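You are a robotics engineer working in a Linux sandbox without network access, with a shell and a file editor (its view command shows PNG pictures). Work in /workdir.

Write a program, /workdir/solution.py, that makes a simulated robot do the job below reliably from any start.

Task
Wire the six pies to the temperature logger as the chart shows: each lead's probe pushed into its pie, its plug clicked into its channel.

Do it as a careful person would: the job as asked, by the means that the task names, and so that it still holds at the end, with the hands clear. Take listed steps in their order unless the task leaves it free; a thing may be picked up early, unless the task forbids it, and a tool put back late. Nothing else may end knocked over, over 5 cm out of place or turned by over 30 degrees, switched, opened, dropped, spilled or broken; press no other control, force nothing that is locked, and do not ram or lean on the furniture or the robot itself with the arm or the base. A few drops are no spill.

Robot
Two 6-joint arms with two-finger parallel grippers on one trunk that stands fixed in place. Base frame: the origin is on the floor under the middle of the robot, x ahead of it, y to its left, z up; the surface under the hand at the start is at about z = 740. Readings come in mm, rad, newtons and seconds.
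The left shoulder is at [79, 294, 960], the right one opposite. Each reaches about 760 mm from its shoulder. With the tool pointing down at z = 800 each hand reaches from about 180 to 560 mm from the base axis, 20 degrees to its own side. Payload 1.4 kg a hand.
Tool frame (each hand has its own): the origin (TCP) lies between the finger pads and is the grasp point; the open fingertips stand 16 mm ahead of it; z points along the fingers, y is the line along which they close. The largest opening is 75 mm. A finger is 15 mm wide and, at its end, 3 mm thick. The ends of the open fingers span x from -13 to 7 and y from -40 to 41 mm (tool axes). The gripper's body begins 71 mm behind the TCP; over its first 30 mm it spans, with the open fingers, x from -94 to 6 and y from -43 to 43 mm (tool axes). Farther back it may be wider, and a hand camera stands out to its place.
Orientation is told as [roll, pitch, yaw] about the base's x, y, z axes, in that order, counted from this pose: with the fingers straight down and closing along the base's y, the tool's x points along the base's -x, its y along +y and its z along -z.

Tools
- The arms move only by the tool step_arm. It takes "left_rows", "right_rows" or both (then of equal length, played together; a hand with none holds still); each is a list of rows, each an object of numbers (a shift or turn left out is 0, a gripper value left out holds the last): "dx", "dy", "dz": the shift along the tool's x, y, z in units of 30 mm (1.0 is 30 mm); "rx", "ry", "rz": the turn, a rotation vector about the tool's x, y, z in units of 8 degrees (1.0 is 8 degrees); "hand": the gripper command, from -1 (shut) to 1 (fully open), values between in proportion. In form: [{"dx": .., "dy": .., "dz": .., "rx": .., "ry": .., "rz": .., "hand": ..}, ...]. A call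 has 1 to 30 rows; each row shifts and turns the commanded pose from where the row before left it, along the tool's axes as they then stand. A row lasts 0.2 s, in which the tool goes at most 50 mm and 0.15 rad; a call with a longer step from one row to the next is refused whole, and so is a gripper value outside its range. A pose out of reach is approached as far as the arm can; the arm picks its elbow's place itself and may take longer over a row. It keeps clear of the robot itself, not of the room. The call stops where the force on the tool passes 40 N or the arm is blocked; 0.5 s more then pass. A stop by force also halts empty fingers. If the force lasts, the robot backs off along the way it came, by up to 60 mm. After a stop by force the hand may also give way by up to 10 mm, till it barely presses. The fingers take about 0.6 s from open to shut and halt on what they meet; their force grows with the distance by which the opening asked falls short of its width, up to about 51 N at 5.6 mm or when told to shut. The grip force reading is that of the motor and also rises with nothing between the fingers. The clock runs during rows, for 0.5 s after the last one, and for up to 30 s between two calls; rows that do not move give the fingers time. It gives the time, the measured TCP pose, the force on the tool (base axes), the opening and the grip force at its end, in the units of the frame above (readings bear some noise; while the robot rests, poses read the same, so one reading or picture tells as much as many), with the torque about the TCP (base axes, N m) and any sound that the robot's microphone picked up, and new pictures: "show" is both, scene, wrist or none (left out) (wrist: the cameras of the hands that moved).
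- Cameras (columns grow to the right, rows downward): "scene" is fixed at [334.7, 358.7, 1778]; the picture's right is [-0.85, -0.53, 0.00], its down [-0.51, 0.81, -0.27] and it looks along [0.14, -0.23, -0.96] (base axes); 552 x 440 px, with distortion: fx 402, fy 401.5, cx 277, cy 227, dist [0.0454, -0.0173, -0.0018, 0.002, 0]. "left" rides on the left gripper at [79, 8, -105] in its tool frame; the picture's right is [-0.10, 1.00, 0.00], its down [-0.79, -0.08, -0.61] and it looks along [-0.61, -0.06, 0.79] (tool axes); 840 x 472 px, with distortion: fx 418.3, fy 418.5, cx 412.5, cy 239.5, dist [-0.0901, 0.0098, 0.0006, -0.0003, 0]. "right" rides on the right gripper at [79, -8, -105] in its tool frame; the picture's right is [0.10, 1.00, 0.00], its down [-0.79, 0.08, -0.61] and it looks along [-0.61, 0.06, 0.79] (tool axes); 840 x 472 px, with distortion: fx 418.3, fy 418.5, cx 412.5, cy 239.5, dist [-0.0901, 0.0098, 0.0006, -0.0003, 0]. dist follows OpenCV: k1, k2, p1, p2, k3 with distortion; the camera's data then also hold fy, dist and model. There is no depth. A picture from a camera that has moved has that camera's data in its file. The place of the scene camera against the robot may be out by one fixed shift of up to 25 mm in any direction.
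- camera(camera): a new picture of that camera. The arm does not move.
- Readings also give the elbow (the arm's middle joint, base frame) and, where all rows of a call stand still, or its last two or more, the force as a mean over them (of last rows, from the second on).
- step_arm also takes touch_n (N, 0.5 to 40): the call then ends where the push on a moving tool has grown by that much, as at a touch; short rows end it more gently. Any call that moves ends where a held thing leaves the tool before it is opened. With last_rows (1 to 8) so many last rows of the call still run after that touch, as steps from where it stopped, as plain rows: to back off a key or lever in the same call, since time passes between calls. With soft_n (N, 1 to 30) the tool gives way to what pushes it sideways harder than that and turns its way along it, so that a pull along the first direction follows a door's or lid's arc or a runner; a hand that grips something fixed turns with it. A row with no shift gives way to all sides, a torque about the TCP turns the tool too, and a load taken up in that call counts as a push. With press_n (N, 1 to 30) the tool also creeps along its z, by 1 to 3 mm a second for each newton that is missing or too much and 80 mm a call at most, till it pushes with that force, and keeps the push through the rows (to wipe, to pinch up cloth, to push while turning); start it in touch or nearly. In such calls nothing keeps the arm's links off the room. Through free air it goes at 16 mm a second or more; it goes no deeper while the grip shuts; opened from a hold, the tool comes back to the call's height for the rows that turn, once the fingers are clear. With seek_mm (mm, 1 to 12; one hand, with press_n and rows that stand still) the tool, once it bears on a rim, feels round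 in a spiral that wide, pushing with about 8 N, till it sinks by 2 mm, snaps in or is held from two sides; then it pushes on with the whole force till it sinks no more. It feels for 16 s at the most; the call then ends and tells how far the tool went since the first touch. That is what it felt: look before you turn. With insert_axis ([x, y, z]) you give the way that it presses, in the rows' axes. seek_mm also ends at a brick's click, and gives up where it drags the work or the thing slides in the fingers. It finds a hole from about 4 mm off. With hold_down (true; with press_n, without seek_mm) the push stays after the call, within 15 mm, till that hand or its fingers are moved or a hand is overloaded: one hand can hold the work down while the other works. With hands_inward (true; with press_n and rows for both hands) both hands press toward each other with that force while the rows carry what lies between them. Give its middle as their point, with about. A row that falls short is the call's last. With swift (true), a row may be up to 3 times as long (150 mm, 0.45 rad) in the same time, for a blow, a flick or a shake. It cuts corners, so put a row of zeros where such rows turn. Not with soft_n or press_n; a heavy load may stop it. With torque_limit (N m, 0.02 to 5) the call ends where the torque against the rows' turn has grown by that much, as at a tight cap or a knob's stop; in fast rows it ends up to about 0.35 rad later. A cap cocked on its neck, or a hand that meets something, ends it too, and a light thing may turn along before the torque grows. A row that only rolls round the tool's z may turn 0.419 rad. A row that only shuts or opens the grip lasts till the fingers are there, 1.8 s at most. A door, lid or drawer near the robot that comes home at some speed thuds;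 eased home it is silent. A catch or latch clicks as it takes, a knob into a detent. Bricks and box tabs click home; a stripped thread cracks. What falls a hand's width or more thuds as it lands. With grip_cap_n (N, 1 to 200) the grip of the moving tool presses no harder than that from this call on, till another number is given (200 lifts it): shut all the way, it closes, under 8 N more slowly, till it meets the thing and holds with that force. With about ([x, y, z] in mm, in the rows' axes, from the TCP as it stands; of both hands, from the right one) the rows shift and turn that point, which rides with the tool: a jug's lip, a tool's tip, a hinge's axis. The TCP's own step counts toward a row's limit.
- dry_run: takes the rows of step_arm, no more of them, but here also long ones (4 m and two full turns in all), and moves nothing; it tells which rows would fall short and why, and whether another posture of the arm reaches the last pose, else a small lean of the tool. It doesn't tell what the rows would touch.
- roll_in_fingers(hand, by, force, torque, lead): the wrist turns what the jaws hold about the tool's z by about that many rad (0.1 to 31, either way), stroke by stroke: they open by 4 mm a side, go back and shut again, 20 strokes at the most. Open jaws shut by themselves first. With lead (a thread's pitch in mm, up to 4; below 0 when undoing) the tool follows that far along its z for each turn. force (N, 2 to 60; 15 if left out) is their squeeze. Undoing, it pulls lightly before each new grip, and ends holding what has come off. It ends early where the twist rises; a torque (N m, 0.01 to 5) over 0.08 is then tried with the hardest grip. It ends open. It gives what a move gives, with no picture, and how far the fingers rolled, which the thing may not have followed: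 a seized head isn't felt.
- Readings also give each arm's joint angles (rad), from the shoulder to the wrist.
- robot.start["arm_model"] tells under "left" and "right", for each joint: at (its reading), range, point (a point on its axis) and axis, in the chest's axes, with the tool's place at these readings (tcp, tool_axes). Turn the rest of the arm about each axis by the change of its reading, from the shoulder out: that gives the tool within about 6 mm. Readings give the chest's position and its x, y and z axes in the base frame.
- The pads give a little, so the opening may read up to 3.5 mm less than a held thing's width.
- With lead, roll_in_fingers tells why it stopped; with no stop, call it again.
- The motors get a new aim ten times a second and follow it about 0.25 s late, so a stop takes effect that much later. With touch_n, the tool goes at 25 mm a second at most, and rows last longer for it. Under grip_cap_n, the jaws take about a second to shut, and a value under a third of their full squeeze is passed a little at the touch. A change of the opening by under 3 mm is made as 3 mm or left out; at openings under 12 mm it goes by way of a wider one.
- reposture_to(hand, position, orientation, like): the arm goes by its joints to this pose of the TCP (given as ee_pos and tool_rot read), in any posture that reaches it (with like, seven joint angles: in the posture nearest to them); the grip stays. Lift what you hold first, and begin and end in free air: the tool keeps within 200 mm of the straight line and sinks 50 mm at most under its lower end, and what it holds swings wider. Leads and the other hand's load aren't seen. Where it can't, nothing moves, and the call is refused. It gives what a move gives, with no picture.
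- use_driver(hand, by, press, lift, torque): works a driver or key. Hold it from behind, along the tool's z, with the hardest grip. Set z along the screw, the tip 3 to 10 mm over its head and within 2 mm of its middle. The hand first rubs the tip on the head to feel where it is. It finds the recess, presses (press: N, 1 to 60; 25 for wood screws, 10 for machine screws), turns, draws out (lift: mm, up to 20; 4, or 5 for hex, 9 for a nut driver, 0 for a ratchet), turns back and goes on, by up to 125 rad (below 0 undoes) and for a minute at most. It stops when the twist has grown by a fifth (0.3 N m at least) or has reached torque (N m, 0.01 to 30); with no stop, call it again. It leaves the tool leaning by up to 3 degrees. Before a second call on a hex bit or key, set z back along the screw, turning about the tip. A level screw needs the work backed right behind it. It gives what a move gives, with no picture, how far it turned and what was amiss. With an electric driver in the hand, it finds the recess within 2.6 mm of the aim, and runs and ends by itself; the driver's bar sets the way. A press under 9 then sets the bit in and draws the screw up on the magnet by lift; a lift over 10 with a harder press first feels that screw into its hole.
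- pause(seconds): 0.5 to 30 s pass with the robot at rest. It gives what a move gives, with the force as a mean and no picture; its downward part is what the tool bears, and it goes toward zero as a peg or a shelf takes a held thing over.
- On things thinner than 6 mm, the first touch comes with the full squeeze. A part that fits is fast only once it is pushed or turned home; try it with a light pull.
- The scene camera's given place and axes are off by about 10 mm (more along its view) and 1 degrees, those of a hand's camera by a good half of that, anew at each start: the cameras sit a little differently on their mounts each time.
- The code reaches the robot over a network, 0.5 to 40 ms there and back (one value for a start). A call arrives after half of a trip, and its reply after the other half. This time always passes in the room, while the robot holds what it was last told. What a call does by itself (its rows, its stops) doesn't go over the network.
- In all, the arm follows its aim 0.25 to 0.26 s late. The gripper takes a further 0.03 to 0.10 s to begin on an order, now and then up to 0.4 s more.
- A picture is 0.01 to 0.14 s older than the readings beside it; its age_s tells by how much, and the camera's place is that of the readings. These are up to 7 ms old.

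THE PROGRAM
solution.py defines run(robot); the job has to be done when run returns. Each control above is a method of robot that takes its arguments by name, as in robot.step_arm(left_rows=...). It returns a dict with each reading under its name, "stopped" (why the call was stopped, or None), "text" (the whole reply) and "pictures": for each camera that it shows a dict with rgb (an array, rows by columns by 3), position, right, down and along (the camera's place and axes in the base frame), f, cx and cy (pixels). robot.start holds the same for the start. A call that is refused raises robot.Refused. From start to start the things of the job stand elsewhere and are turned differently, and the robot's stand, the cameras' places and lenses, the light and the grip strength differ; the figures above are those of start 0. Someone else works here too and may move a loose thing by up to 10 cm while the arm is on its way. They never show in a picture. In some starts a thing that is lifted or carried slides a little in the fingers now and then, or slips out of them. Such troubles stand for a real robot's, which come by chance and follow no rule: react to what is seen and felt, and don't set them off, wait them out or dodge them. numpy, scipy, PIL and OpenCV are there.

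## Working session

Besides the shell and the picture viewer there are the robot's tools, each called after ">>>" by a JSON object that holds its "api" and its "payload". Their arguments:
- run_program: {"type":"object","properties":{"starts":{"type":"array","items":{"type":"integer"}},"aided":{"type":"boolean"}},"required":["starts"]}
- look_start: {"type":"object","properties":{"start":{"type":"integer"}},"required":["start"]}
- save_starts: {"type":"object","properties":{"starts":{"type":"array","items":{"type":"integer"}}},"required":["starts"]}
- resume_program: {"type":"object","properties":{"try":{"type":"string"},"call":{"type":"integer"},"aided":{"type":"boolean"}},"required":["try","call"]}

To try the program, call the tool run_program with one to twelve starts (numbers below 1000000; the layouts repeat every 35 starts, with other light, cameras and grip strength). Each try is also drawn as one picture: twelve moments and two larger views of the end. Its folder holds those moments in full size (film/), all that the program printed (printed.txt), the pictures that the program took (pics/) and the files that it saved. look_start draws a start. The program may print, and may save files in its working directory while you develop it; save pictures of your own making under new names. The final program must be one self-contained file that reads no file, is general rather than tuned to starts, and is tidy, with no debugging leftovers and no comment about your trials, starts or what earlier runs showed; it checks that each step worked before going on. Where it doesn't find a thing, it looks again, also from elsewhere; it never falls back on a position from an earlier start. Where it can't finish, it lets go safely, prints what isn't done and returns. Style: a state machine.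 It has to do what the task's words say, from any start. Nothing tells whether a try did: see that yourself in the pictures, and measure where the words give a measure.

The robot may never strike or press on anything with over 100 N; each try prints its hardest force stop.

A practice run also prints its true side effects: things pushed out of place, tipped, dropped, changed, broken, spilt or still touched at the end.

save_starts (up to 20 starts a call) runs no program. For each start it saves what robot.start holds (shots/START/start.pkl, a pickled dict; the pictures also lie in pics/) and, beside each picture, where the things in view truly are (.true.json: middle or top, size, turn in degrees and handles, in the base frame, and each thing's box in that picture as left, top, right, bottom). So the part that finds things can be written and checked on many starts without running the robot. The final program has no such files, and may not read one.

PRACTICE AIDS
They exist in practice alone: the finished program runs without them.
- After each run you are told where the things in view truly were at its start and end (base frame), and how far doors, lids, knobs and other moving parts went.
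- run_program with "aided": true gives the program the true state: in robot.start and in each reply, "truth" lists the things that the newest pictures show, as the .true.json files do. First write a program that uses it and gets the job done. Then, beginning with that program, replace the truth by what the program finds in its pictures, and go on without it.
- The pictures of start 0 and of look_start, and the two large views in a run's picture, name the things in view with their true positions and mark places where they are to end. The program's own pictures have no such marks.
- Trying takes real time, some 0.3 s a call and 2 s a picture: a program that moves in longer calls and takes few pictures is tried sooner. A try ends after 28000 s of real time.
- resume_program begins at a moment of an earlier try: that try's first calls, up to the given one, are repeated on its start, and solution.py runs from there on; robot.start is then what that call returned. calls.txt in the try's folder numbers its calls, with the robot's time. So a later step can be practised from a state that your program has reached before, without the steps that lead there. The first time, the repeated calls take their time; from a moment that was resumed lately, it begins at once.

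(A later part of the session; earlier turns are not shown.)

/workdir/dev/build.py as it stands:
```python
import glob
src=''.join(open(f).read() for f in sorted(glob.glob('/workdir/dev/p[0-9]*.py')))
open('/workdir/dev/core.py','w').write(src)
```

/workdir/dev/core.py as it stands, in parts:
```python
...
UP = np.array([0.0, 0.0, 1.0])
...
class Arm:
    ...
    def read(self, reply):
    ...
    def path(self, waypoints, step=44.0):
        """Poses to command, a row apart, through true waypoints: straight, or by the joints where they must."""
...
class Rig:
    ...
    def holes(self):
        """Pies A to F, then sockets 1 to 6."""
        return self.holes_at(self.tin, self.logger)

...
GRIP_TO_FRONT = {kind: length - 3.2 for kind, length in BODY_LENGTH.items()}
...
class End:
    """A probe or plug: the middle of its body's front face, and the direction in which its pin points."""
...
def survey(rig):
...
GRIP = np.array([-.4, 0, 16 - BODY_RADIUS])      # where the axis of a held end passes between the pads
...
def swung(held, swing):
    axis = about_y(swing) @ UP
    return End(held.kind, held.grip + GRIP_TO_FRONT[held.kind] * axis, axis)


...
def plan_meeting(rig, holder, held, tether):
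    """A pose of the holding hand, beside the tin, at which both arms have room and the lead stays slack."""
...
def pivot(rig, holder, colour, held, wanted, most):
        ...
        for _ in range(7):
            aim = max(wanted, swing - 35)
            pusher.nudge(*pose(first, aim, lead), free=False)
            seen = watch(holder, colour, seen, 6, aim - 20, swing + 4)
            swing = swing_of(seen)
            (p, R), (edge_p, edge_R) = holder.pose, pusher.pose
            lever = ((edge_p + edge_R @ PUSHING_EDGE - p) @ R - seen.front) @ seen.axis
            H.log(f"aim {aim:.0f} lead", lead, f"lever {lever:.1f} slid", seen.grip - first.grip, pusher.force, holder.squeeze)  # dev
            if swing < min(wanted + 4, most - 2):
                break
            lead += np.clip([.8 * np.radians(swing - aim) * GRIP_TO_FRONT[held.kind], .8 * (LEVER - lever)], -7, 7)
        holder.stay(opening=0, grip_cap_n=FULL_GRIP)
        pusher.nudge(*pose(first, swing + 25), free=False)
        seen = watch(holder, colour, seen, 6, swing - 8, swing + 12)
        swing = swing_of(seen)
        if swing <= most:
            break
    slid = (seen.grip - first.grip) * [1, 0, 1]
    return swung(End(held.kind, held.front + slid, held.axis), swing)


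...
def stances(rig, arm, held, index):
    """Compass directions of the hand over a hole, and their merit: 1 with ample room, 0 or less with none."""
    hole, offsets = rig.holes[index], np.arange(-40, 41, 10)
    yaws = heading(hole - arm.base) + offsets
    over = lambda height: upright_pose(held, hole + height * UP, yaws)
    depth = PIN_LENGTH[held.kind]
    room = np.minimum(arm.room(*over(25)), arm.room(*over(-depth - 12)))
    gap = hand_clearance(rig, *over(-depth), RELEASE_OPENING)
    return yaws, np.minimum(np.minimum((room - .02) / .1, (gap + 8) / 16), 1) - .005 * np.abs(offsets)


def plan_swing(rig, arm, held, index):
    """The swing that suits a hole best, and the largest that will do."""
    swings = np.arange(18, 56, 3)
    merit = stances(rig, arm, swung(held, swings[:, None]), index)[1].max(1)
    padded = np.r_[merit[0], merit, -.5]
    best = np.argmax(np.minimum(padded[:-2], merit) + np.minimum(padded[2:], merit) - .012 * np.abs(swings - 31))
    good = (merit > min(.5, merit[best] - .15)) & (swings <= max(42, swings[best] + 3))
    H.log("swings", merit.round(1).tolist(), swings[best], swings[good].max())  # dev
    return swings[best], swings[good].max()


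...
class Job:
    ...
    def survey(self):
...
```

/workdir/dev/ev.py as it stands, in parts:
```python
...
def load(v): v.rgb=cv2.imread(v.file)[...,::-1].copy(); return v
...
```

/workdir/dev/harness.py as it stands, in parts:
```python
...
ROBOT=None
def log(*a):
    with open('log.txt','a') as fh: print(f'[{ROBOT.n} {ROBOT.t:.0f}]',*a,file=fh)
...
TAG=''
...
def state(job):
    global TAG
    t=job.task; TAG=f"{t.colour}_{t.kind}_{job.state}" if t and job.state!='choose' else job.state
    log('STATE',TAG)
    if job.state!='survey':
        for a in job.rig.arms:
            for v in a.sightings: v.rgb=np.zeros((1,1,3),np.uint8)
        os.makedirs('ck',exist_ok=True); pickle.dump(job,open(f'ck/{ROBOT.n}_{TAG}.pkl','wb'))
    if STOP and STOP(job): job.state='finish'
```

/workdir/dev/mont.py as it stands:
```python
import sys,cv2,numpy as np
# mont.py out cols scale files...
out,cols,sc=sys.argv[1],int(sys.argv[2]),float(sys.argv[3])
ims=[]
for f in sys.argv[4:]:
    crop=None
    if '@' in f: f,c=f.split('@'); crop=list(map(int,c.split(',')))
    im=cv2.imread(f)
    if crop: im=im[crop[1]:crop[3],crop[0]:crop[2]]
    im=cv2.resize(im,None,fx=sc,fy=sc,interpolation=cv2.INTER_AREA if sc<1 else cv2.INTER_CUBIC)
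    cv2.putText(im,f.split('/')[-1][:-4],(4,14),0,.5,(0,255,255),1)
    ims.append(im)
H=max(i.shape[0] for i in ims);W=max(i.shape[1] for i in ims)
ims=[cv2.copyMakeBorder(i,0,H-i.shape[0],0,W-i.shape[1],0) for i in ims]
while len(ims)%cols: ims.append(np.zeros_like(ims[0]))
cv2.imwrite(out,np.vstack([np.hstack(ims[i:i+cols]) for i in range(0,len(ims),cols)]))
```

```bash
cd /workdir; cat > dev/t27.py <<'E'
import sys; sys.path.insert(0,'dev')
from ev import *
import core
H.log=lambda *a: out.append(a)
job=pickle.load(open('runs/017_start1/ck/65_choose.pkl','rb')); rig=job.rig
core.survey=lambda rig:None
for tin in [(433,92),(420,115),(430,-90),(350,0),(270,110),(270,-90)]:
    rig.tin=np.r_[tin,0.]; rig.logger=rig.tin+[148,0,0]; rig.standing=set(); job.tasks=[]; job.survey(); print(tin)
    for t in job.tasks:
        out=[]; t0=time.time()
        held=End(t.kind,GRIP+[GRIP_TO_FRONT[t.kind],0,0],np.array([1.,0,0]))
        w,m=plan_swing(rig,t.arm,held,t.hole); t1=time.time()
        yaws,merit=stances(rig,t.arm,swung(held,w),t.hole)
        plan_meeting(rig,t.arm,held,rig.holes[t.partner.hole]+42*UP if t.partner.done else None)
        print('  ',t,w,m,'off',(merit.argmax()-4)*10,f'{merit.max():.2f}',out[-1][1:],out[0][1] if merit.max()<.7 else '',f'{t1-t0:.1f} {time.time()-t1:.1f}s' if tin[0]==433 else '')
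        t.done=True; rig.standing.add(t.hole)
E
python3 dev/t27.py
```

```text
(433, 92)
   the black probe 30 42 off 0 1.00 (array([-10., 190.,  35.,  20.]), 'room 0.56')  0.1 0.1s
   the black plug 54 54 off 10 0.58 (array([-10., 190.,  35.,  20.]), 'room 0.56') [-12.7, -11.5, -10.4, -9.2, -8.0, -6.8, -5.6, -4.4, -2.9, -2.1, -0.8, 0.6, 0.6] 0.1 0.1s
   the white probe 30 42 off 0 1.00 (array([-10., 190.,  35.,  20.]), 'room 0.56')  0.0 0.1s
   the white plug 45 48 off 0 1.00 (array([-10., 190.,  35.,  20.]), 'room 0.56')  0.1 0.1s
   the purple plug 36 42 off 0 1.00 (array([-10., 190.,  35.,  20.]), 'room 0.56')  0.1 0.1s
   the purple probe 30 42 off 0 1.00 (array([-10., 190.,  35.,  20.]), 'room 0.56')  0.0 0.1s
   the green plug 30 42 off 0 1.00 (array([-10., 190.,  35.,  20.]), 'room 0.42')  0.1 0.1s
   the green probe 30 42 off 0 1.00 (array([-10., 190.,  35.,  20.]), 'room 0.42')  0.1 0.1s
   the blue probe 30 42 off 0 1.00 (array([-10., 190.,  35.,  20.]), 'room 0.42')  0.1 0.1s
   the blue plug 39 42 off 20 0.90 (array([-10., 190.,  35.,  20.]), 'room 0.42')  0.1 0.1s
   the red probe 30 42 off 0 1.00 (array([-10., 190.,  35.,  20.]), 'room 0.42')  0.1 0.1s
   the red plug 30 42 off 20 0.90 (array([-10., 190.,  35.,  20.]), 'room 0.42')  0.2 0.1s
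(420, 115)
   the black probe 33 42 off 0 1.00 (array([-10., 190.,  35.,  20.]), 'room 0.53')  
   the black plug 54 54 off 0 0.62 (array([-10., 190.,  35.,  20.]), 'room 0.56') [-13.3, -12.1, -10.9, -9.6, -8.4, -7.1, -5.8, -4.2, -3.7, -2.6, -1.5, 0.1, 0.6] 
   the white probe 30 42 off 0 1.00 (array([-10., 190.,  35.,  20.]), 'room 0.53')  
   the white plug 45 48 off 0 1.00 (array([-10., 190.,  35.,  20.]), 'room 0.56')  
   the purple plug 36 42 off 0 1.00 (array([-10., 190.,  35.,  20.]), 'room 0.56')  
   the purple probe 30 42 off 0 1.00 (array([-10., 190.,  35.,  20.]), 'room 0.53')  
   the green plug 30 42 off 0 1.00 (array([-10., 190.,  35.,  20.]), 'room 0.35')  
   the green probe 30 42 off 0 1.00 (array([-10., 190.,  35.,  20.]), 'room 0.34')  
   the blue probe 30 42 off 0 1.00 (array([-10., 190.,  35.,  20.]), 'room 0.34')  
   the blue plug 33 42 off 20 0.89 (array([-10., 190.,  35.,  20.]), 'room 0.35')  
   the red probe 30 42 off 0 1.00 (array([-10., 190.,  35.,  20.]), 'room 0.34')  
   the red plug 30 42 off 20 0.90 (array([-10., 190.,  35.,  20.]), 'room 0.35')  
(430, -90)
   the green plug 36 42 off 0 1.00 (array([-10., 190.,  35.,  20.]), 'room 0.57')  
   the green probe 30 42 off 0 1.00 (array([-10., 190.,  35.,  20.]), 'room 0.57')  
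   the blue probe 30 42 off 0 1.00 (array([-10., 190.,  35.,  20.]), 'room 0.57')  
   the blue plug 51 54 off 10 0.95 (array([-10., 190.,  35.,  20.]), 'room 0.57')  
   the red probe 30 42 off 0 1.00 (array([-10., 190.,  35.,  20.]), 'room 0.57')  
   the red plug 45 48 off -20 0.90 (array([-10., 190.,  35.,  20.]), 'room 0.57')  
   the black probe 30 42 off 0 1.00 (array([-10., 190.,  35.,  20.]), 'room 0.35')  
   the black plug 33 42 off -30 0.85 (array([-10., 190.,  35.,  20.]), 'room 0.35')  
   the white probe 30 42 off 0 1.00 (array([-10., 190.,  35.,  20.]), 'room 0.35')  
   the white plug 30 42 off -20 0.90 (array([-10., 190.,  35.,  20.]), 'room 0.35')  
   the purple plug 30 42 off 0 1.00 (array([-10., 190.,  35.,  20.]), 'room 0.35')  
   the purple probe 30 42 off 0 1.00 (array([-10., 190.,  35.,  20.]), 'room 0.35')  
(350, 0)
   the green plug 30 42 off 0 1.00 (array([-10., 190.,  35.,  20.]), 'room 0.31')  
   the green probe 30 42 off 0 1.00 (array([-10., 190.,  35.,  20.]), 'room 0.29')  
   the blue probe 30 42 off 0 1.00 (array([-10., 190.,  35.,  20.]), 'room 0.29')  
   the blue plug 33 42 off 0 1.00 (array([-10., 190.,  35.,  20.]), 'room 0.31')  
   the red probe 30 42 off 0 1.00 (array([-10., 190.,  35.,  20.]), 'room 0.29')  
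   the red plug 30 42 off 0 1.00 (array([-10., 190.,  35.,  20.]), 'room 0.31')  
   the black probe 30 42 off 0 1.00 (array([-10., 190.,  25.,  20.]), 'room 0.27')  
   the black plug 30 42 off 20 0.87 (array([-10., 190.,  35.,  30.]), 'room 0.21')  
   the white probe 30 42 off 0 1.00 (array([-10., 190.,  25.,  20.]), 'room 0.27')  
   the white plug 30 42 off -30 0.85 (array([-10., 190.,  35.,  30.]), 'room 0.21')  
   the purple plug 33 42 off 0 1.00 (array([-10., 190.,  35.,  30.]), 'room 0.21')  
   the purple probe 30 42 off 0 1.00 (array([-10., 190.,  25.,  20.]), 'room 0.27')  
(270, 110)
   the black probe 30 42 off 0 1.00 (array([ 30., 190.,  25.,  30.]), 'room 0.15')  
   the black plug 33 42 off 0 1.00 (array([ 30., 190.,  25.,  30.]), 'room 0.18')  
   the white probe 18 42 off 0 1.00 (array([ 30., 190.,  25.,  30.]), 'room 0.15')  
   the white plug 33 42 off 0 1.00 (array([ 30., 190.,  25.,  30.]), 'room 0.18')  
   the purple plug 33 42 off 0 1.00 (array([ 30., 190.,  25.,  30.]), 'room 0.18')  
   the purple probe 30 42 off 0 1.00 (array([ 30., 190.,  25.,  30.]), 'room 0.15')  
   the green plug 33 42 off 0 1.00 (array([ 30., 190.,  25.,  20.]), 'room 0.25')  
   the green probe 18 42 off 0 1.00 (array([ 30., 190.,  25.,  20.]), 'room 0.22')  
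   the blue probe 30 42 off 0 1.00 (array([ 30., 190.,  25.,  20.]), 'room 0.22')  
   the blue plug 30 42 off -30 0.85 (array([ 30., 190.,  25.,  20.]), 'room 0.25')  
   the red probe 18 30 off -30 0.82 (array([ 30., 190.,  25.,  20.]), 'room 0.22')  
   the red plug 36 42 off 20 0.90 (array([ 30., 190.,  25.,  20.]), 'room 0.25')  
(270, -90)
   the green plug 33 42 off 0 1.00 (array([ 30., 190.,  25.,  20.]), 'room 0.21')  
   the green probe 30 42 off -40 0.80 (array([ 30., 190.,  25.,  30.]), 'room 0.25')  
   the blue probe 30 42 off 0 1.00 (array([ 30., 190.,  25.,  30.]), 'room 0.25')  
   the blue plug 33 42 off 0 1.00 (array([ 30., 190.,  25.,  20.]), 'room 0.21')  
   the red probe 18 42 off 20 0.90 (array([ 30., 190.,  25.,  30.]), 'room 0.25')  
   the red plug 33 42 off 0 1.00 (array([ 30., 190.,  25.,  20.]), 'room 0.21')  
   the black probe 30 42 off 0 1.00 (array([ 30., 190.,  25.,  30.]), 'room 0.10')  
   the black plug 30 42 off 30 0.85 (array([ 30., 190.,  25.,  30.]), 'room 0.13')  
   the white probe 18 24 off 40 0.69 (array([ 30., 190.,  25.,  30.]), 'room 0.10') [0.7, 0.6, 0.5, 0.4, 0.4, 0.3, 0.2, 0.1, 0.1, -0.0, -0.1, -0.1, -0.2] 
   the white plug 30 42 off -30 0.85 (array([ 30., 190.,  25.,  30.]), 'room 0.13')  
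   the purple plug 33 42 off 0 1.00 (array([ 30., 190.,  25.,  30.]), 'room 0.13')  
   the purple probe 30 42 off 0 1.00 (array([ 30., 190.,  25.,  30.]), 'room 0.10')  
```

```bash
cd /workdir; python3 - <<'E'
s=open('dev/p7_insert.py').read()
s=s.replace("(room - .02) / .1","(room - .02) / .07").replace("return swings[best], swings[good].max()\n","return swings[best], swings[good].max() + 2\n")
open('dev/p7_insert.py','w').write(s)
s=open('dev/p6_pivot.py').read()
s=s.replace("min(wanted + 4, most - 2)","min(wanted + 4, most)").replace("if swing <= most:","if swing < most + 1.5:")
open('dev/p6_pivot.py','w').write(s)
s=open('dev/harness.py').read()
s=s.replace("""    log('STATE',TAG)
    if job.state!='survey':
        for a in job.rig.arms:
            for v in a.sightings: v.rgb=np.zeros((1,1,3),np.uint8)
""","""    tr=t and ROBOT.truth.get(f'{t.colour} {t.kind}')
    log('STATE',TAG,f'cpu{time.process_time():.0f}',*((tr['centre'],tr.get('tilt')) if tr and job.state in('choose','approach','recover') else ()))
    if job.state!='survey':
""")
open('dev/harness.py','w').write(s)
E
python3 dev/build.py; cat > solution.py <<'E'
import sys; sys.path.insert(0,'/workdir/dev')
from core import *
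import harness as H
H.STOP=lambda job: job.state=='choose' and sum(t.done+t.failures for t in job.tasks)>=2
E
```

```text
(no output)
```

>>> {"api": "run_program", "payload": {"starts": [0,1,2,3], "aided": true}}

```text
start 0: the program ran to its end; ended at 176 s after 164 calls; force stops 1, the hardest at 109 N; side effects: lg black lead probe on the floor; lg black lead plug on the floor; picture: runs/021_start0/film.png
truly, at the start (base frame, mm): red lead middle [533.0, 528.0, 743.0]; red probe middle [405.0, 489.0, 746.0], turned -65.0 degrees; red plug middle [426.0, 457.0, 746.0], turned -65.0 degrees; blue lead middle [609.0, 323.0, 743.0]; blue probe middle [493.0, 390.0, 746.0], turned -112.0 degrees; blue plug middle [485.0, 353.0, 746.0], turned -112.0 degrees; green lead middle [584.0, 233.0, 743.0]; green probe middle [461.0, 288.0, 746.0], turned -106.0 degrees; green plug middle [457.0, 250.0, 746.0], turned -106.0 degrees; black lead middle [498.0, -160.0, 743.0]; black probe middle [372.0, -112.0, 746.0], turned -103.0 degrees; black plug middle [370.0, -151.0, 746.0], turned -103.0 degrees; white lead middle [580.0, -225.0, 743.0]; white probe middle [445.0, -223.0, 746.0], turned -83.0 degrees; white plug middle [456.0, -260.0, 746.0], turned -83.0 degrees; purple lead middle [537.0, -385.0, 743.0]
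truly, at the end (base frame, mm): red lead middle [533.0, 528.0, 743.0]; red probe middle [405.0, 489.0, 746.0], turned -65.0 degrees; red plug middle [426.0, 457.0, 746.0], turned -65.0 degrees; blue lead middle [609.0, 323.0, 743.0]; blue probe middle [493.0, 390.0, 746.0], turned -112.0 degrees; blue plug middle [485.0, 353.0, 746.0], turned -112.0 degrees; green lead middle [584.0, 233.0, 743.0]; green probe middle [461.0, 288.0, 746.0], turned -106.0 degrees; green plug middle [457.0, 250.0, 746.0], turned -106.0 degrees; black lead middle [165.0, -130.0, 65.0]; black probe middle [206.0, -205.0, 7.0], turned 169.0 degrees; black plug middle [277.0, -139.0, 11.0], turned -127.0 degrees; white lead middle [579.0, -226.0, 743.0]; white probe middle [445.0, -223.0, 746.0], turned -84.0 degrees; white plug middle [456.0, -260.0, 746.0], turned -83.0 degrees; purple lead middle [537.0, -385.0, 743.0]
push: the black probe does not snap in
seek: the black probe is not found
not done: the black probe
not done: the black plug
not done: the white probe
not done: the white plug
not done: the purple plug
not done: the purple probe
not done: the green plug
not done: the green probe
not done: the blue probe
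not done: the blue plug
not done: the red probe
not done: the red plug

start 1: the program ran to its end; ended at 178 s after 175 calls; force stops 0; side effects: none; picture: runs/021_start1/film.png
truly, at the start (base frame, mm): red lead middle [410.0, 470.0, 743.0]; red probe middle [275.0, 465.0, 746.0], turned -80.0 degrees; red plug middle [288.0, 429.0, 746.0], turned -80.0 degrees; blue lead middle [503.0, 339.0, 744.0]; blue probe middle [375.0, 387.0, 746.0], turned -102.0 degrees; blue plug middle [378.0, 345.0, 746.0], turned -106.0 degrees; green lead middle [436.0, 317.0, 743.0]; green probe middle [303.0, 304.0, 746.0], turned -76.0 degrees; green plug middle [317.0, 269.0, 746.0], turned -76.0 degrees; black lead middle [473.0, -164.0, 743.0]; black probe middle [342.0, -135.0, 746.0], turned -94.0 degrees; black plug middle [345.0, -173.0, 746.0], turned -94.0 degrees; white lead middle [365.0, -208.0, 743.0]; white probe middle [238.0, -164.0, 746.0], turned -101.0 degrees; white plug middle [237.0, -203.0, 746.0], turned -101.0 degrees; purple lead middle [431.0, -257.0, 744.0]
truly, at the end (base frame, mm): red lead middle [410.0, 470.0, 743.0]; red probe middle [275.0, 465.0, 746.0], turned -80.0 degrees; red plug middle [288.0, 429.0, 746.0], turned -80.0 degrees; blue lead middle [503.0, 339.0, 744.0]; blue probe middle [375.0, 387.0, 746.0], turned -102.0 degrees; blue plug middle [378.0, 345.0, 746.0], turned -106.0 degrees; green lead middle [436.0, 317.0, 743.0]; green probe middle [303.0, 304.0, 746.0], turned -76.0 degrees; green plug middle [317.0, 269.0, 746.0], turned -76.0 degrees; black lead middle [432.0, 0.0, 810.0]; black probe middle [369.0, 57.0, 798.0], turned -57.0 degrees; black plug middle [363.0, -110.0, 754.0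], turned 3.0 degrees; white lead middle [365.0, -208.0, 743.0]; white probe middle [238.0, -164.0, 746.0], turned -101.0 degrees; white plug middle [237.0, -203.0, 746.0], turned -101.0 degrees; purple lead middle [431.0, -257.0, 744.0]
hover: the logger is not where it was
not done: the black plug
not done: the white probe
not done: the white plug
not done: the purple plug
not done: the purple probe
not done: the green plug
not done: the green probe
not done: the blue probe
not done: the blue plug
not done: the red probe
not done: the red plug

start 2: the program ran to its end; ended at 167 s after 163 calls; force stops 0; side effects: none; picture: runs/021_start2/film.png
truly, at the start (base frame, mm): red lead middle [527.0, 357.0, 744.0]; red probe middle [400.0, 395.0, 746.0], turned -97.0 degrees; red plug middle [398.0, 360.0, 746.0], turned -98.0 degrees; blue lead middle [461.0, 359.0, 743.0]; blue probe middle [343.0, 296.0, 746.0], turned -54.0 degrees; blue plug middle [370.0, 269.0, 746.0], turned -54.0 degrees; green lead middle [406.0, 145.0, 743.0]; green probe middle [290.0, 212.0, 746.0], turned -112.0 degrees; green plug middle [281.0, 175.0, 746.0], turned -112.0 degrees; black lead middle [411.0, -266.0, 743.0]; black probe middle [282.0, -230.0, 746.0], turned -97.0 degrees; black plug middle [283.0, -269.0, 746.0], turned -97.0 degrees; white lead middle [420.0, -354.0, 743.0]; white probe middle [289.0, -326.0, 746.0], turned -94.0 degrees; white plug middle [292.0, -364.0, 746.0], turned -94.0 degrees; purple lead middle [522.0, -450.0, 743.0]
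truly, at the end (base frame, mm): red lead middle [527.0, 357.0, 744.0]; red probe middle [400.0, 395.0, 746.0], turned -97.0 degrees; red plug middle [398.0, 360.0, 746.0], turned -98.0 degrees; blue lead middle [461.0, 359.0, 743.0]; blue probe middle [343.0, 296.0, 746.0], turned -54.0 degrees; blue plug middle [370.0, 269.0, 746.0], turned -54.0 degrees; green lead middle [444.0, 111.0, 783.0]; green probe middle [300.0, 219.0, 746.0], turned 58.0 degrees; green plug middle [414.0, 58.0, 807.0], turned -88.0 degrees; black lead middle [411.0, -266.0, 743.0]; black probe middle [282.0, -230.0, 746.0], turned -97.0 degrees; black plug middle [283.0, -269.0, 746.0], turned -97.0 degrees; white lead middle [420.0, -354.0, 743.0]; white probe middle [289.0, -326.0, 746.0], turned -94.0 degrees; white plug middle [292.0, -364.0, 746.0], turned -94.0 degrees; purple lead middle [522.0, -450.0, 743.0]
seek: the green probe is not found
not done: the green probe
not done: the blue probe
not done: the blue plug
not done: the red probe
not done: the red plug
not done: the black probe
not done: the black plug
not done: the white probe
not done: the white plug
not done: the purple plug
not done: the purple probe

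start 3: the program ran to its end; ended at 161 s after 155 calls; force stops 0; side effects: none; picture: runs/021_start3/film.png
truly, at the start (base frame, mm): red lead middle [463.0, 359.0, 743.0]; red probe middle [332.0, 412.0, 746.0], turned -104.0 degrees; red plug middle [342.0, 370.0, 746.0], turned -108.0 degrees; blue lead middle [519.0, 331.0, 744.0]; blue probe middle [382.0, 302.0, 746.0], turned -75.0 degrees; blue plug middle [423.0, 250.0, 746.0], turned -63.0 degrees; green lead middle [434.0, 129.0, 743.0]; green probe middle [308.0, 166.0, 746.0], turned -104.0 degrees; green plug middle [305.0, 128.0, 746.0], turned -104.0 degrees; black lead middle [551.0, -160.0, 743.0]; black probe middle [426.0, -209.0, 746.0], turned -60.0 degrees; black plug middle [451.0, -239.0, 746.0], turned -60.0 degrees; white lead middle [404.0, -294.0, 743.0]; white probe middle [270.0, -289.0, 746.0], turned -84.0 degrees; white plug middle [280.0, -326.0, 746.0], turned -84.0 degrees; purple lead middle [438.0, -464.0, 743.0]
truly, at the end (base frame, mm): red lead middle [463.0, 359.0, 743.0]; red probe middle [332.0, 412.0, 746.0], turned -104.0 degrees; red plug middle [342.0, 370.0, 746.0], turned -108.0 degrees; blue lead middle [519.0, 331.0, 744.0]; blue probe middle [382.0, 302.0, 746.0], turned -75.0 degrees; blue plug middle [423.0, 250.0, 746.0], turned -63.0 degrees; green lead middle [501.0, 84.0, 782.0]; green probe middle [341.0, 160.0, 746.0], turned -119.0 degrees; green plug middle [471.0, 58.0, 807.0], turned -105.0 degrees; black lead middle [551.0, -160.0, 743.0]; black probe middle [426.0, -209.0, 746.0], turned -60.0 degrees; black plug middle [451.0, -239.0, 746.0], turned -60.0 degrees; white lead middle [404.0, -294.0, 743.0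]; white probe middle [270.0, -289.0, 746.0], turned -84.0 degrees; white plug middle [280.0, -326.0, 746.0], turned -84.0 degrees; purple lead middle [438.0, -464.0, 743.0]
pick: the fingers did not close on the green plug alone
not done: the green probe
not done: the blue probe
not done: the blue plug
not done: the red probe
not done: the red plug
not done: the black probe
not done: the black plug
not done: the white probe
not done: the white plug
not done: the purple plug
not done: the purple probe
```

```bash
cd /workdir; cut -c1-200 runs/021_start0/log.txt | grep -v "^.*nudge" | head -90; grep -n "stopp\|force" runs/021_start0/trace.txt | cut -c1-330 | tail
```

```text
[0 0] STATE survey cpu0
[63 59] STATE choose cpu4
[63 59] STATE black_probe_seek cpu4
[65 60] ends black | plug [ 379.3 -143.6  745.9] -11 q0.75 s1.04 l0.27 f1.00 True | probe [ 389.3 -106.9  745.9] -11 q0.68 s0.96 l0.05 f1.00 False
[67 62] ends black | plug [ 383.3 -142.8  745.9] -11 q0.82 s1.22 l0.53 f1.00 True | probe [ 393.3 -106.2  745.9] -11 q0.83 s1.20 l0.34 f1.00 True
[67 62] STATE black_probe_approach cpu5 [372.0, -112.0, 746.0] 90
[67 62] grasp plan 0.0 0.0 gap 34 room 0.59
[69 64] refit [-3.8  1.4  0. ] -10.6 q0.84 seen1.00
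[69 64] STATE black_probe_pick cpu5
[69 64] landing [18.5 18.5] [11. 11.]
[71 65] refit [ 1.2 -2.2  0. ] -10.6 q0.72 seen1.00
[76 69] refit [-0.3  1.8  0. ] -10.6 q0.81 seen1.00
[76 69] at table [0.4 0.7 0.1] table 738.6
[77 70] gripped 10.6
[79 72] in hand [-1.4  0.2 12.6] [100.   -0.3  -2.6] q0.89 seen0.86 w10.6 needle 1.00
[79 72] STATE black_probe_swing cpu5
[79 72] swings [-3.5, -1.5, 1.0, 1.0, 1.0, 1.0, 1.0, 1.0, 1.0, 1.0, 1.0, 1.0, 0.9] 30 42
[79 72] meeting [-10. 190.  35.  20.] room 0.55
[82 78] watch [-1.3  0.2  7.7] swing 85.5 q0.75 seen1.00 w10.6
[85 81] watch [-1.6 -0.1  8.1] swing 65.6 q0.73 seen1.00 w11.2
[85 81] aim 57 lead [9. 0.] lever -2.0 slid [-0.3 -0.3  0.4] [-0.1  0.2  0.9] 3.8
[87 82] watch [-3.  -0.3  7.9] swing 27.2 q0.65 seen1.00 w11.2
[87 82] aim 31 lead [12.8  6. ] lever 1.2 slid [-1.7 -0.5  0.2] [-0.2 -0.3  1.1] 3.9
[90 85] watch [-2.3 -0.3  7.8] swing 26.8 q0.74 seen1.00 w10.2
[91 89] STATE black_probe_hover cpu6
[91 89] stance yaw 43 merit 1.00
[93 91] in hand [-3.1  0.2 15.7] [46.7 -0.  88.4] q0.54 seen0.81 w10.2 needle 1.00
[93 91] match tin [ 1.3 -3.1  0. ] 0.67 here 0.67
[93 91] STATE black_probe_enter cpu6
[96 93] in hand [-3.2  0.3 15.9] [47.3  0.3 88.1] q0.64 seen0.81 w10.2 needle nan
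[96 93] holes 1 {0: [2.7, 1.5], 1: [2.4, 0.5], 3: [1.9, 1.4]}
[98 95] touch [ 1.  -1.4 -3.1] [1.4 1.3 1.5]
[99 98] stir 4.0 [ 0.3 -1.4 -0.9] [-1.5 -0.7  5. ]
[100 99] sink 4.4 [0.6 1.2 4.7]
[100 99] STATE black_probe_push cpu7
[101 100] press 4 [-0.5 -0.1 -0.6] [1.  0.  8.3] None False
[102 101] press 8 [-0.7 -0.3 -1.1] [ 0.8 -0.5 10.8] None False
[103 102] press 12 [-0.9 -0.9 -1.8] [ 0.8  0.1 14.4] None False
[104 103] press 16 [-1.4 -1.5 -2.6] [-2.9 -2.  15.4] None False
[105 104] press 20 [-2.4 -1.9 -3.8] [-1.  -1.4 20.9] None False
[106 106] press 24 [-3.7 -4.  -6.4] [-0.4 -0.8 25.4] None False
[107 107] press 28 [ -2.5  -3.5 -12.8] [-0.9 -0.5 26.6] None False
[108 108] RESYNC right stopped in row 3 (right hand): the force on the tool passed its limit at 109 N (the readings are from after the stop); the commanded pose is now the measured one [107.8 102.   9
[108 108] press 32 [ 13.9  15.1 -50.4] [3.  2.5 0.4] stopped in row 3 (right hand): the force on the tool passed its limit at 109 N (the readings are from after the stop); the commanded pose is now th
[109 110] press 16.0 [  5.9   3.6 -57.5] [ 5.6  6.3 12.1] None False
[110 111] press 4 [  4.8   4.1 -55.3] [2.5 1.1 4.7] None False
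[111 112] press 0 [  1.3   0.5 -53.9] [1.6 1.4 1.1] None False
[111 112] TROUBLE the black probe does not snap in
[111 112] STATE black_probe_recover cpu7 [453.0, 59.0, 800.0] 86
[117 119] RESYNC right None [-22.9 -31.   91.5]
[121 126] STATE black_probe_retreat cpu7
[129 135] STATE choose cpu7 [206.0, -205.0, 7.0] 82
[129 135] STATE black_probe_seek cpu7
[131 136] ends black
[133 138] ends black
[135 140] ends black
[137 142] ends black | plug [254.3  69.1 745.9] -85 q0.36 s0.56 l0.19 f0.83 False
[139 145] ends black
[141 148] ends black | probe [218.7   6.5 745.9] 105 q0.33 s0.71 l0.07 f0.60 False | probe [217.9  41.7 745.9] -102 q0.37 s0.69 l0.04 f0.88 False
[143 152] ends black
[145 156] ends black
[147 159] ends black
[149 161] ends black
[151 164] ends black
[153 165] ends black
[153 165] TROUBLE the black probe is not found
[153 165] STATE black_probe_recover cpu16 [206.0, -205.0, 7.0] 82
[155 167] STATE black_probe_retreat cpu16
[163 175] STATE choose cpu17 [206.0, -205.0, 7.0] 82
108:108 108.2 step_arm {'right_rows': 3} [480.1, 78.8, 810.4] F[3.0, 2.5, 0.4] w10.6 g50.7 stops so far: 1, the hardest at 109 N stopped in row 3 (right hand): the force on the tool passed its limit at 109 N (the readings are from after the stop); the commanded pose is now the measured one
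```

```bash
cd /workdir; cut -c1-200 runs/021_start1/log.txt | grep -v "^.*nudge" | head -120
```

```text
[0 0] STATE survey cpu0
[65 63] STATE choose cpu4
[65 63] STATE black_probe_seek cpu4
[67 64] ends black | probe [ 350.  -124.7  745.9] -3 q0.85 s1.21 l0.29 f1.00 True | plug [ 345.3 -162.5  745.9] -2 q0.78 s1.14 l0.32 f1.00 True
[69 66] ends black | probe [ 350.1 -125.   745.9] -3 q0.88 s1.30 l0.41 f1.00 True | plug [ 345.3 -162.9  745.9] -2 q0.82 s0.97 l0.06 f1.00 False
[69 66] STATE black_probe_approach cpu5 [342.0, -135.0, 746.0] 90
[69 66] grasp plan 0.0 0.0 gap 26 room 0.71
[71 67] refit [ 0.9 -1.8  0. ] -2.4 q0.92 seen1.00
[71 67] STATE black_probe_pick cpu5
[71 67] landing [18.5 18.5] [11. 11.]
[73 68] refit [ 1.3 -2.   0. ] -2.8 q0.91 seen1.00
[77 71] refit [-1.1  1.   0. ] -2.6 q0.90 seen1.00
[77 71] at table [ 2.1 -0.   0. ] table 740.9
[80 73] refit [ 0.6 -0.1  0. ] -2.7 q0.90 seen1.00
[80 73] at table [ 0.3 -0.4  0. ] table 741.0
[81 74] gripped 11.2
[83 76] in hand [-1.1  0.2 11.7] [100.   -0.3  -2.2] q0.90 seen0.87 w10.4 needle 1.00
[83 76] STATE black_probe_swing cpu5
[83 76] swings [1.0, 1.0, 1.0, 1.0, 1.0, 1.0, 1.0, 1.0, 1.0, 1.0, 1.0, 1.0, 0.9] 30 42
[83 76] meeting [ 30. 190.  35.  20.] room 0.20
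[86 82] watch [1.7 0.5 7.6] swing 88.6 q0.62 seen1.00 w10.4
[89 85] watch [3.3 0.6 5.9] swing 47.2 q0.63 seen1.00 w11.2
[89 85] aim 56 lead [9. 0.] lever -1.7 slid [ 1.6  0.1 -1.7] [ 0.8 -0.6  1. ] 5.1
[91 86] watch [2.1 0.5 6.2] swing 40.1 q0.65 seen1.00 w11.2
[91 86] aim 30 lead [5.2 5.8] lever -0.3 slid [ 0.4  0.  -1.4] [-1.2 -0.7  1.8] 5.0
[93 88] watch [1.5 0.3 1.7] swing 25.6 q0.66 seen1.00 w11.2
[93 88] aim 30 lead [ 9.4 10.5] lever 16.5 slid [-0.2 -0.2 -5.8] [ 0.2 -0.9  0.4] 4.1
[96 90] watch [ 3.6 -0.   3.4] swing 24.1 q0.71 seen1.00 w10.4
[97 95] STATE black_probe_hover cpu6
[97 95] stance yaw 51 merit 1.00
[99 96] in hand [-0.1  0.1 11.6] [42.6  0.  90.5] q0.88 seen0.81 w10.4 needle 1.00
[99 96] match tin [ 1.4 -3.   0. ] 0.69 here 0.68
[99 96] STATE black_probe_enter cpu6
[102 99] in hand [-0.7  0.1 12.3] [43.8  0.2 89.9] q0.74 seen0.82 w10.4 needle nan
[102 99] holes 1 {0: [0.6, -0.3], 1: [0.6, -0.3], 3: [0.4, -0.6]}
[105 102] touch [ 2.5 -0.1 -2.3] [0.  0.8 0.5]
[106 104] stir 11.3 [-1.  -0.3 -9. ] [-0.5  0.2 -0.1]
[107 105] sink 14.0 [0.  0.1 2.7]
[107 105] STATE black_probe_push cpu6
[108 106] press 4 [-0.2 -0.2 -5.7] [ 0.1 -0.6  4.1] None False
[109 107] press 8 [-0.4 -0.6 -6.4] [ 0.2 -0.1  6.9] None False
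[110 108] press 12 [ -0.4  -0.7 -10.3] [0.8 1.8 9.8] None False
[111 110] press 16 [ -1.7  -0.6 -21.4] [ 1.8  0.8 12.6] None True
[112 111] press 4 [  0.2   0.5 -19.6] [0.1 1.  5.6] None True
[113 112] press 0 [  0.3   0.8 -19.4] [-2.3 -2.2  1. ] None True
[113 112] STATE black_probe_release cpu6
[117 116] STATE choose cpu6 [369.0, 57.0, 798.0] 0
[117 116] STATE black_plug_seek cpu6
[119 118] ends black | plug [ 357.1 -112.5  745.9] 55 q0.88 s1.27 l0.70 f1.00 True
[121 120] ends black | plug [ 355.4 -112.2  745.9] 61 q0.89 s1.31 l0.79 f1.00 True
[121 120] STATE black_plug_approach cpu7 [356.0, -126.0, 752.0] 65
[121 120] grasp plan 16.0 0.0 gap 7 room 0.74
[123 122] refit [2.7 4.  0. ] 61.6 q0.75 seen1.00
[123 122] STATE black_plug_pick cpu7
[123 122] landing [18.5 18.5] [11. 11.]
[125 124] refit [-0.4 -0.6  0. ] 62.4 q0.53 seen1.00
[129 126] refit [1.8 1.5 0. ] 58.6 q0.51 seen1.00
[129 126] at table [-2.4 -2.   2.3] table 740.8
[132 128] refit [-0.9 -2.3  0. ] 58.5 q0.52 seen1.00
[132 128] at table [5.3 0.5 0.1] table 740.8
[135 130] refit [0.9 2.2 0. ] 59.8 q0.51 seen1.00
[135 130] at table [-0.8  0.5  1.9] table 740.8
[136 131] gripped 10.4
[138 133] in hand [ 2.  -1.2  8.6] [ 96.    6.2 -27.4] q0.58 seen0.71 w10.4 needle 0.00
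[138 133] STATE black_plug_swing cpu8
[138 133] swings [-6.9, -5.2, -3.4, -2.1, 1.0, 1.0, 1.0, 1.0, 1.0, 1.0, 1.0, 1.0, 0.6] 33 42
[138 133] meeting [-10. 190.  25.  30.] room 0.20
[141 139] watch [-6.8 -1.2  9.7] swing 98.4 q0.54 seen1.00 w10.4
[144 142] watch [-8.7 -1.2  5.2] swing 110.0 q0.58 seen1.00 w11.2
[144 142] aim 71 lead [9. 0.] lever 1.0 slid [-1.9 -0.  -4.5] [-0.9 -0.9  0.7] 5.1
[146 144] watch [-5.1 -1.3  8.4] swing 91.5 q0.62 seen1.00 w11.2
[146 144] aim 75 lead [16.   3.6] lever 4.8 slid [ 1.8 -0.  -1.3] [-0.8 -0.8  0.5] 4.8
[148 145] watch [-8.5 -1.2  7.4] swing 45.7 q0.37 seen1.00 w11.2
[148 145] aim 56 lead [21.6  4.2] lever 16.2 slid [-1.7 -0.  -2.3] [ 0.  -0.3  0.8] 5.0
[150 146] watch [-12.6  -1.1  10.2] swing 31.9 q0.41 seen1.00 w10.8
[150 146] aim 33 lead [18.  -2.8] lever 16.5 slid [-5.7  0.1  0.5] [-1.   1.1 -1.8] 3.7
[153 149] watch [-8.1 -1.2  5.2] swing 40.6 q0.35 seen1.00 w9.7
[154 154] STATE black_plug_hover cpu9
[154 154] stance yaw 58 merit 0.95
[156 156] in hand [-2.4 -0.5  3.2] [62.8  2.5 77.8] q0.59 seen0.66 w9.7 needle 1.00
[156 156] match logger [6.  0.2 0. ] 0.32 here 0.12
[156 156] TROUBLE the logger is not where it was
[156 156] STATE black_plug_recover cpu9 [469.0, 124.0, 874.0] 35
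[165 168] STATE black_plug_retreat cpu9
[174 178] STATE choose cpu9 [363.0, -110.0, 754.0] 59
```

```bash
cd /workdir; A=runs/021_start0/dbg; B=runs/021_start1/dbg; ls $A $B | tr '\n' ' '; python3 dev/mont.py tmp/m.png 3 0.62 $A/0096_aim.png $A/0112_trouble.png $B/0117_left.png $B/0119_ends.png $B/0121_ends.png $B/0157_trouble.png 2>&1 | tail -1
```

```text
runs/021_start0/dbg: 0065_ends.png 0067_ends.png 0069_refit.png 0071_refit.png 0076_refit.png 0079_hand.png 0082_watch.png 0085_watch.png 0087_watch.png 0090_watch.png 0093_hand.png 0096_aim.png 0096_hand.png 0112_trouble.png 0131_ends.png 0133_ends.png 0135_ends.png 0137_ends.png 0139_ends.png 0141_ends.png 0143_ends.png 0145_ends.png 0147_ends.png 0149_ends.png 0151_ends.png 0153_ends.png 0154_trouble.png  runs/021_start1/dbg: 0067_ends.png 0069_ends.png 0071_refit.png 0073_refit.png 0077_refit.png 0080_refit.png 0083_hand.png 0086_watch.png 0089_watch.png 0091_watch.png 0093_watch.png 0096_watch.png 0099_hand.png 0102_aim.png 0102_hand.png 0116_left.png 0119_ends.png 0121_ends.png 0123_refit.png 0125_refit.png 0129_refit.png 0132_refit.png 0135_refit.png 0138_hand.png 0141_watch.png 0144_watch.png 0146_watch.png 0148_watch.png 0150_watch.png 0153_watch.png 0156_hand.png 0157_trouble.png 
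```

```bash
cd /workdir; A=runs/021_start0/dbg; B=runs/021_start1/dbg; python3 dev/mont.py tmp/m.png 2 0.9 $A/0112_trouble.png $B/0116_left.png $B/0121_ends.png $B/0157_trouble.png;  python3 dev/mont.py tmp/n.png 7 1.2 $A/*watch.png $B/008*watch.png $B/009*watch.png $B/01[45]*watch.png $B/0138_hand.png@100,100,280,280 $B/0156_hand.png@100,100,280,280 $A/0093_hand.png@100,100,280,280 $A/0096_aim.png@90,90,270,270 $B/0102_aim.png@90,90,270,270
```

```text
(no output)
```

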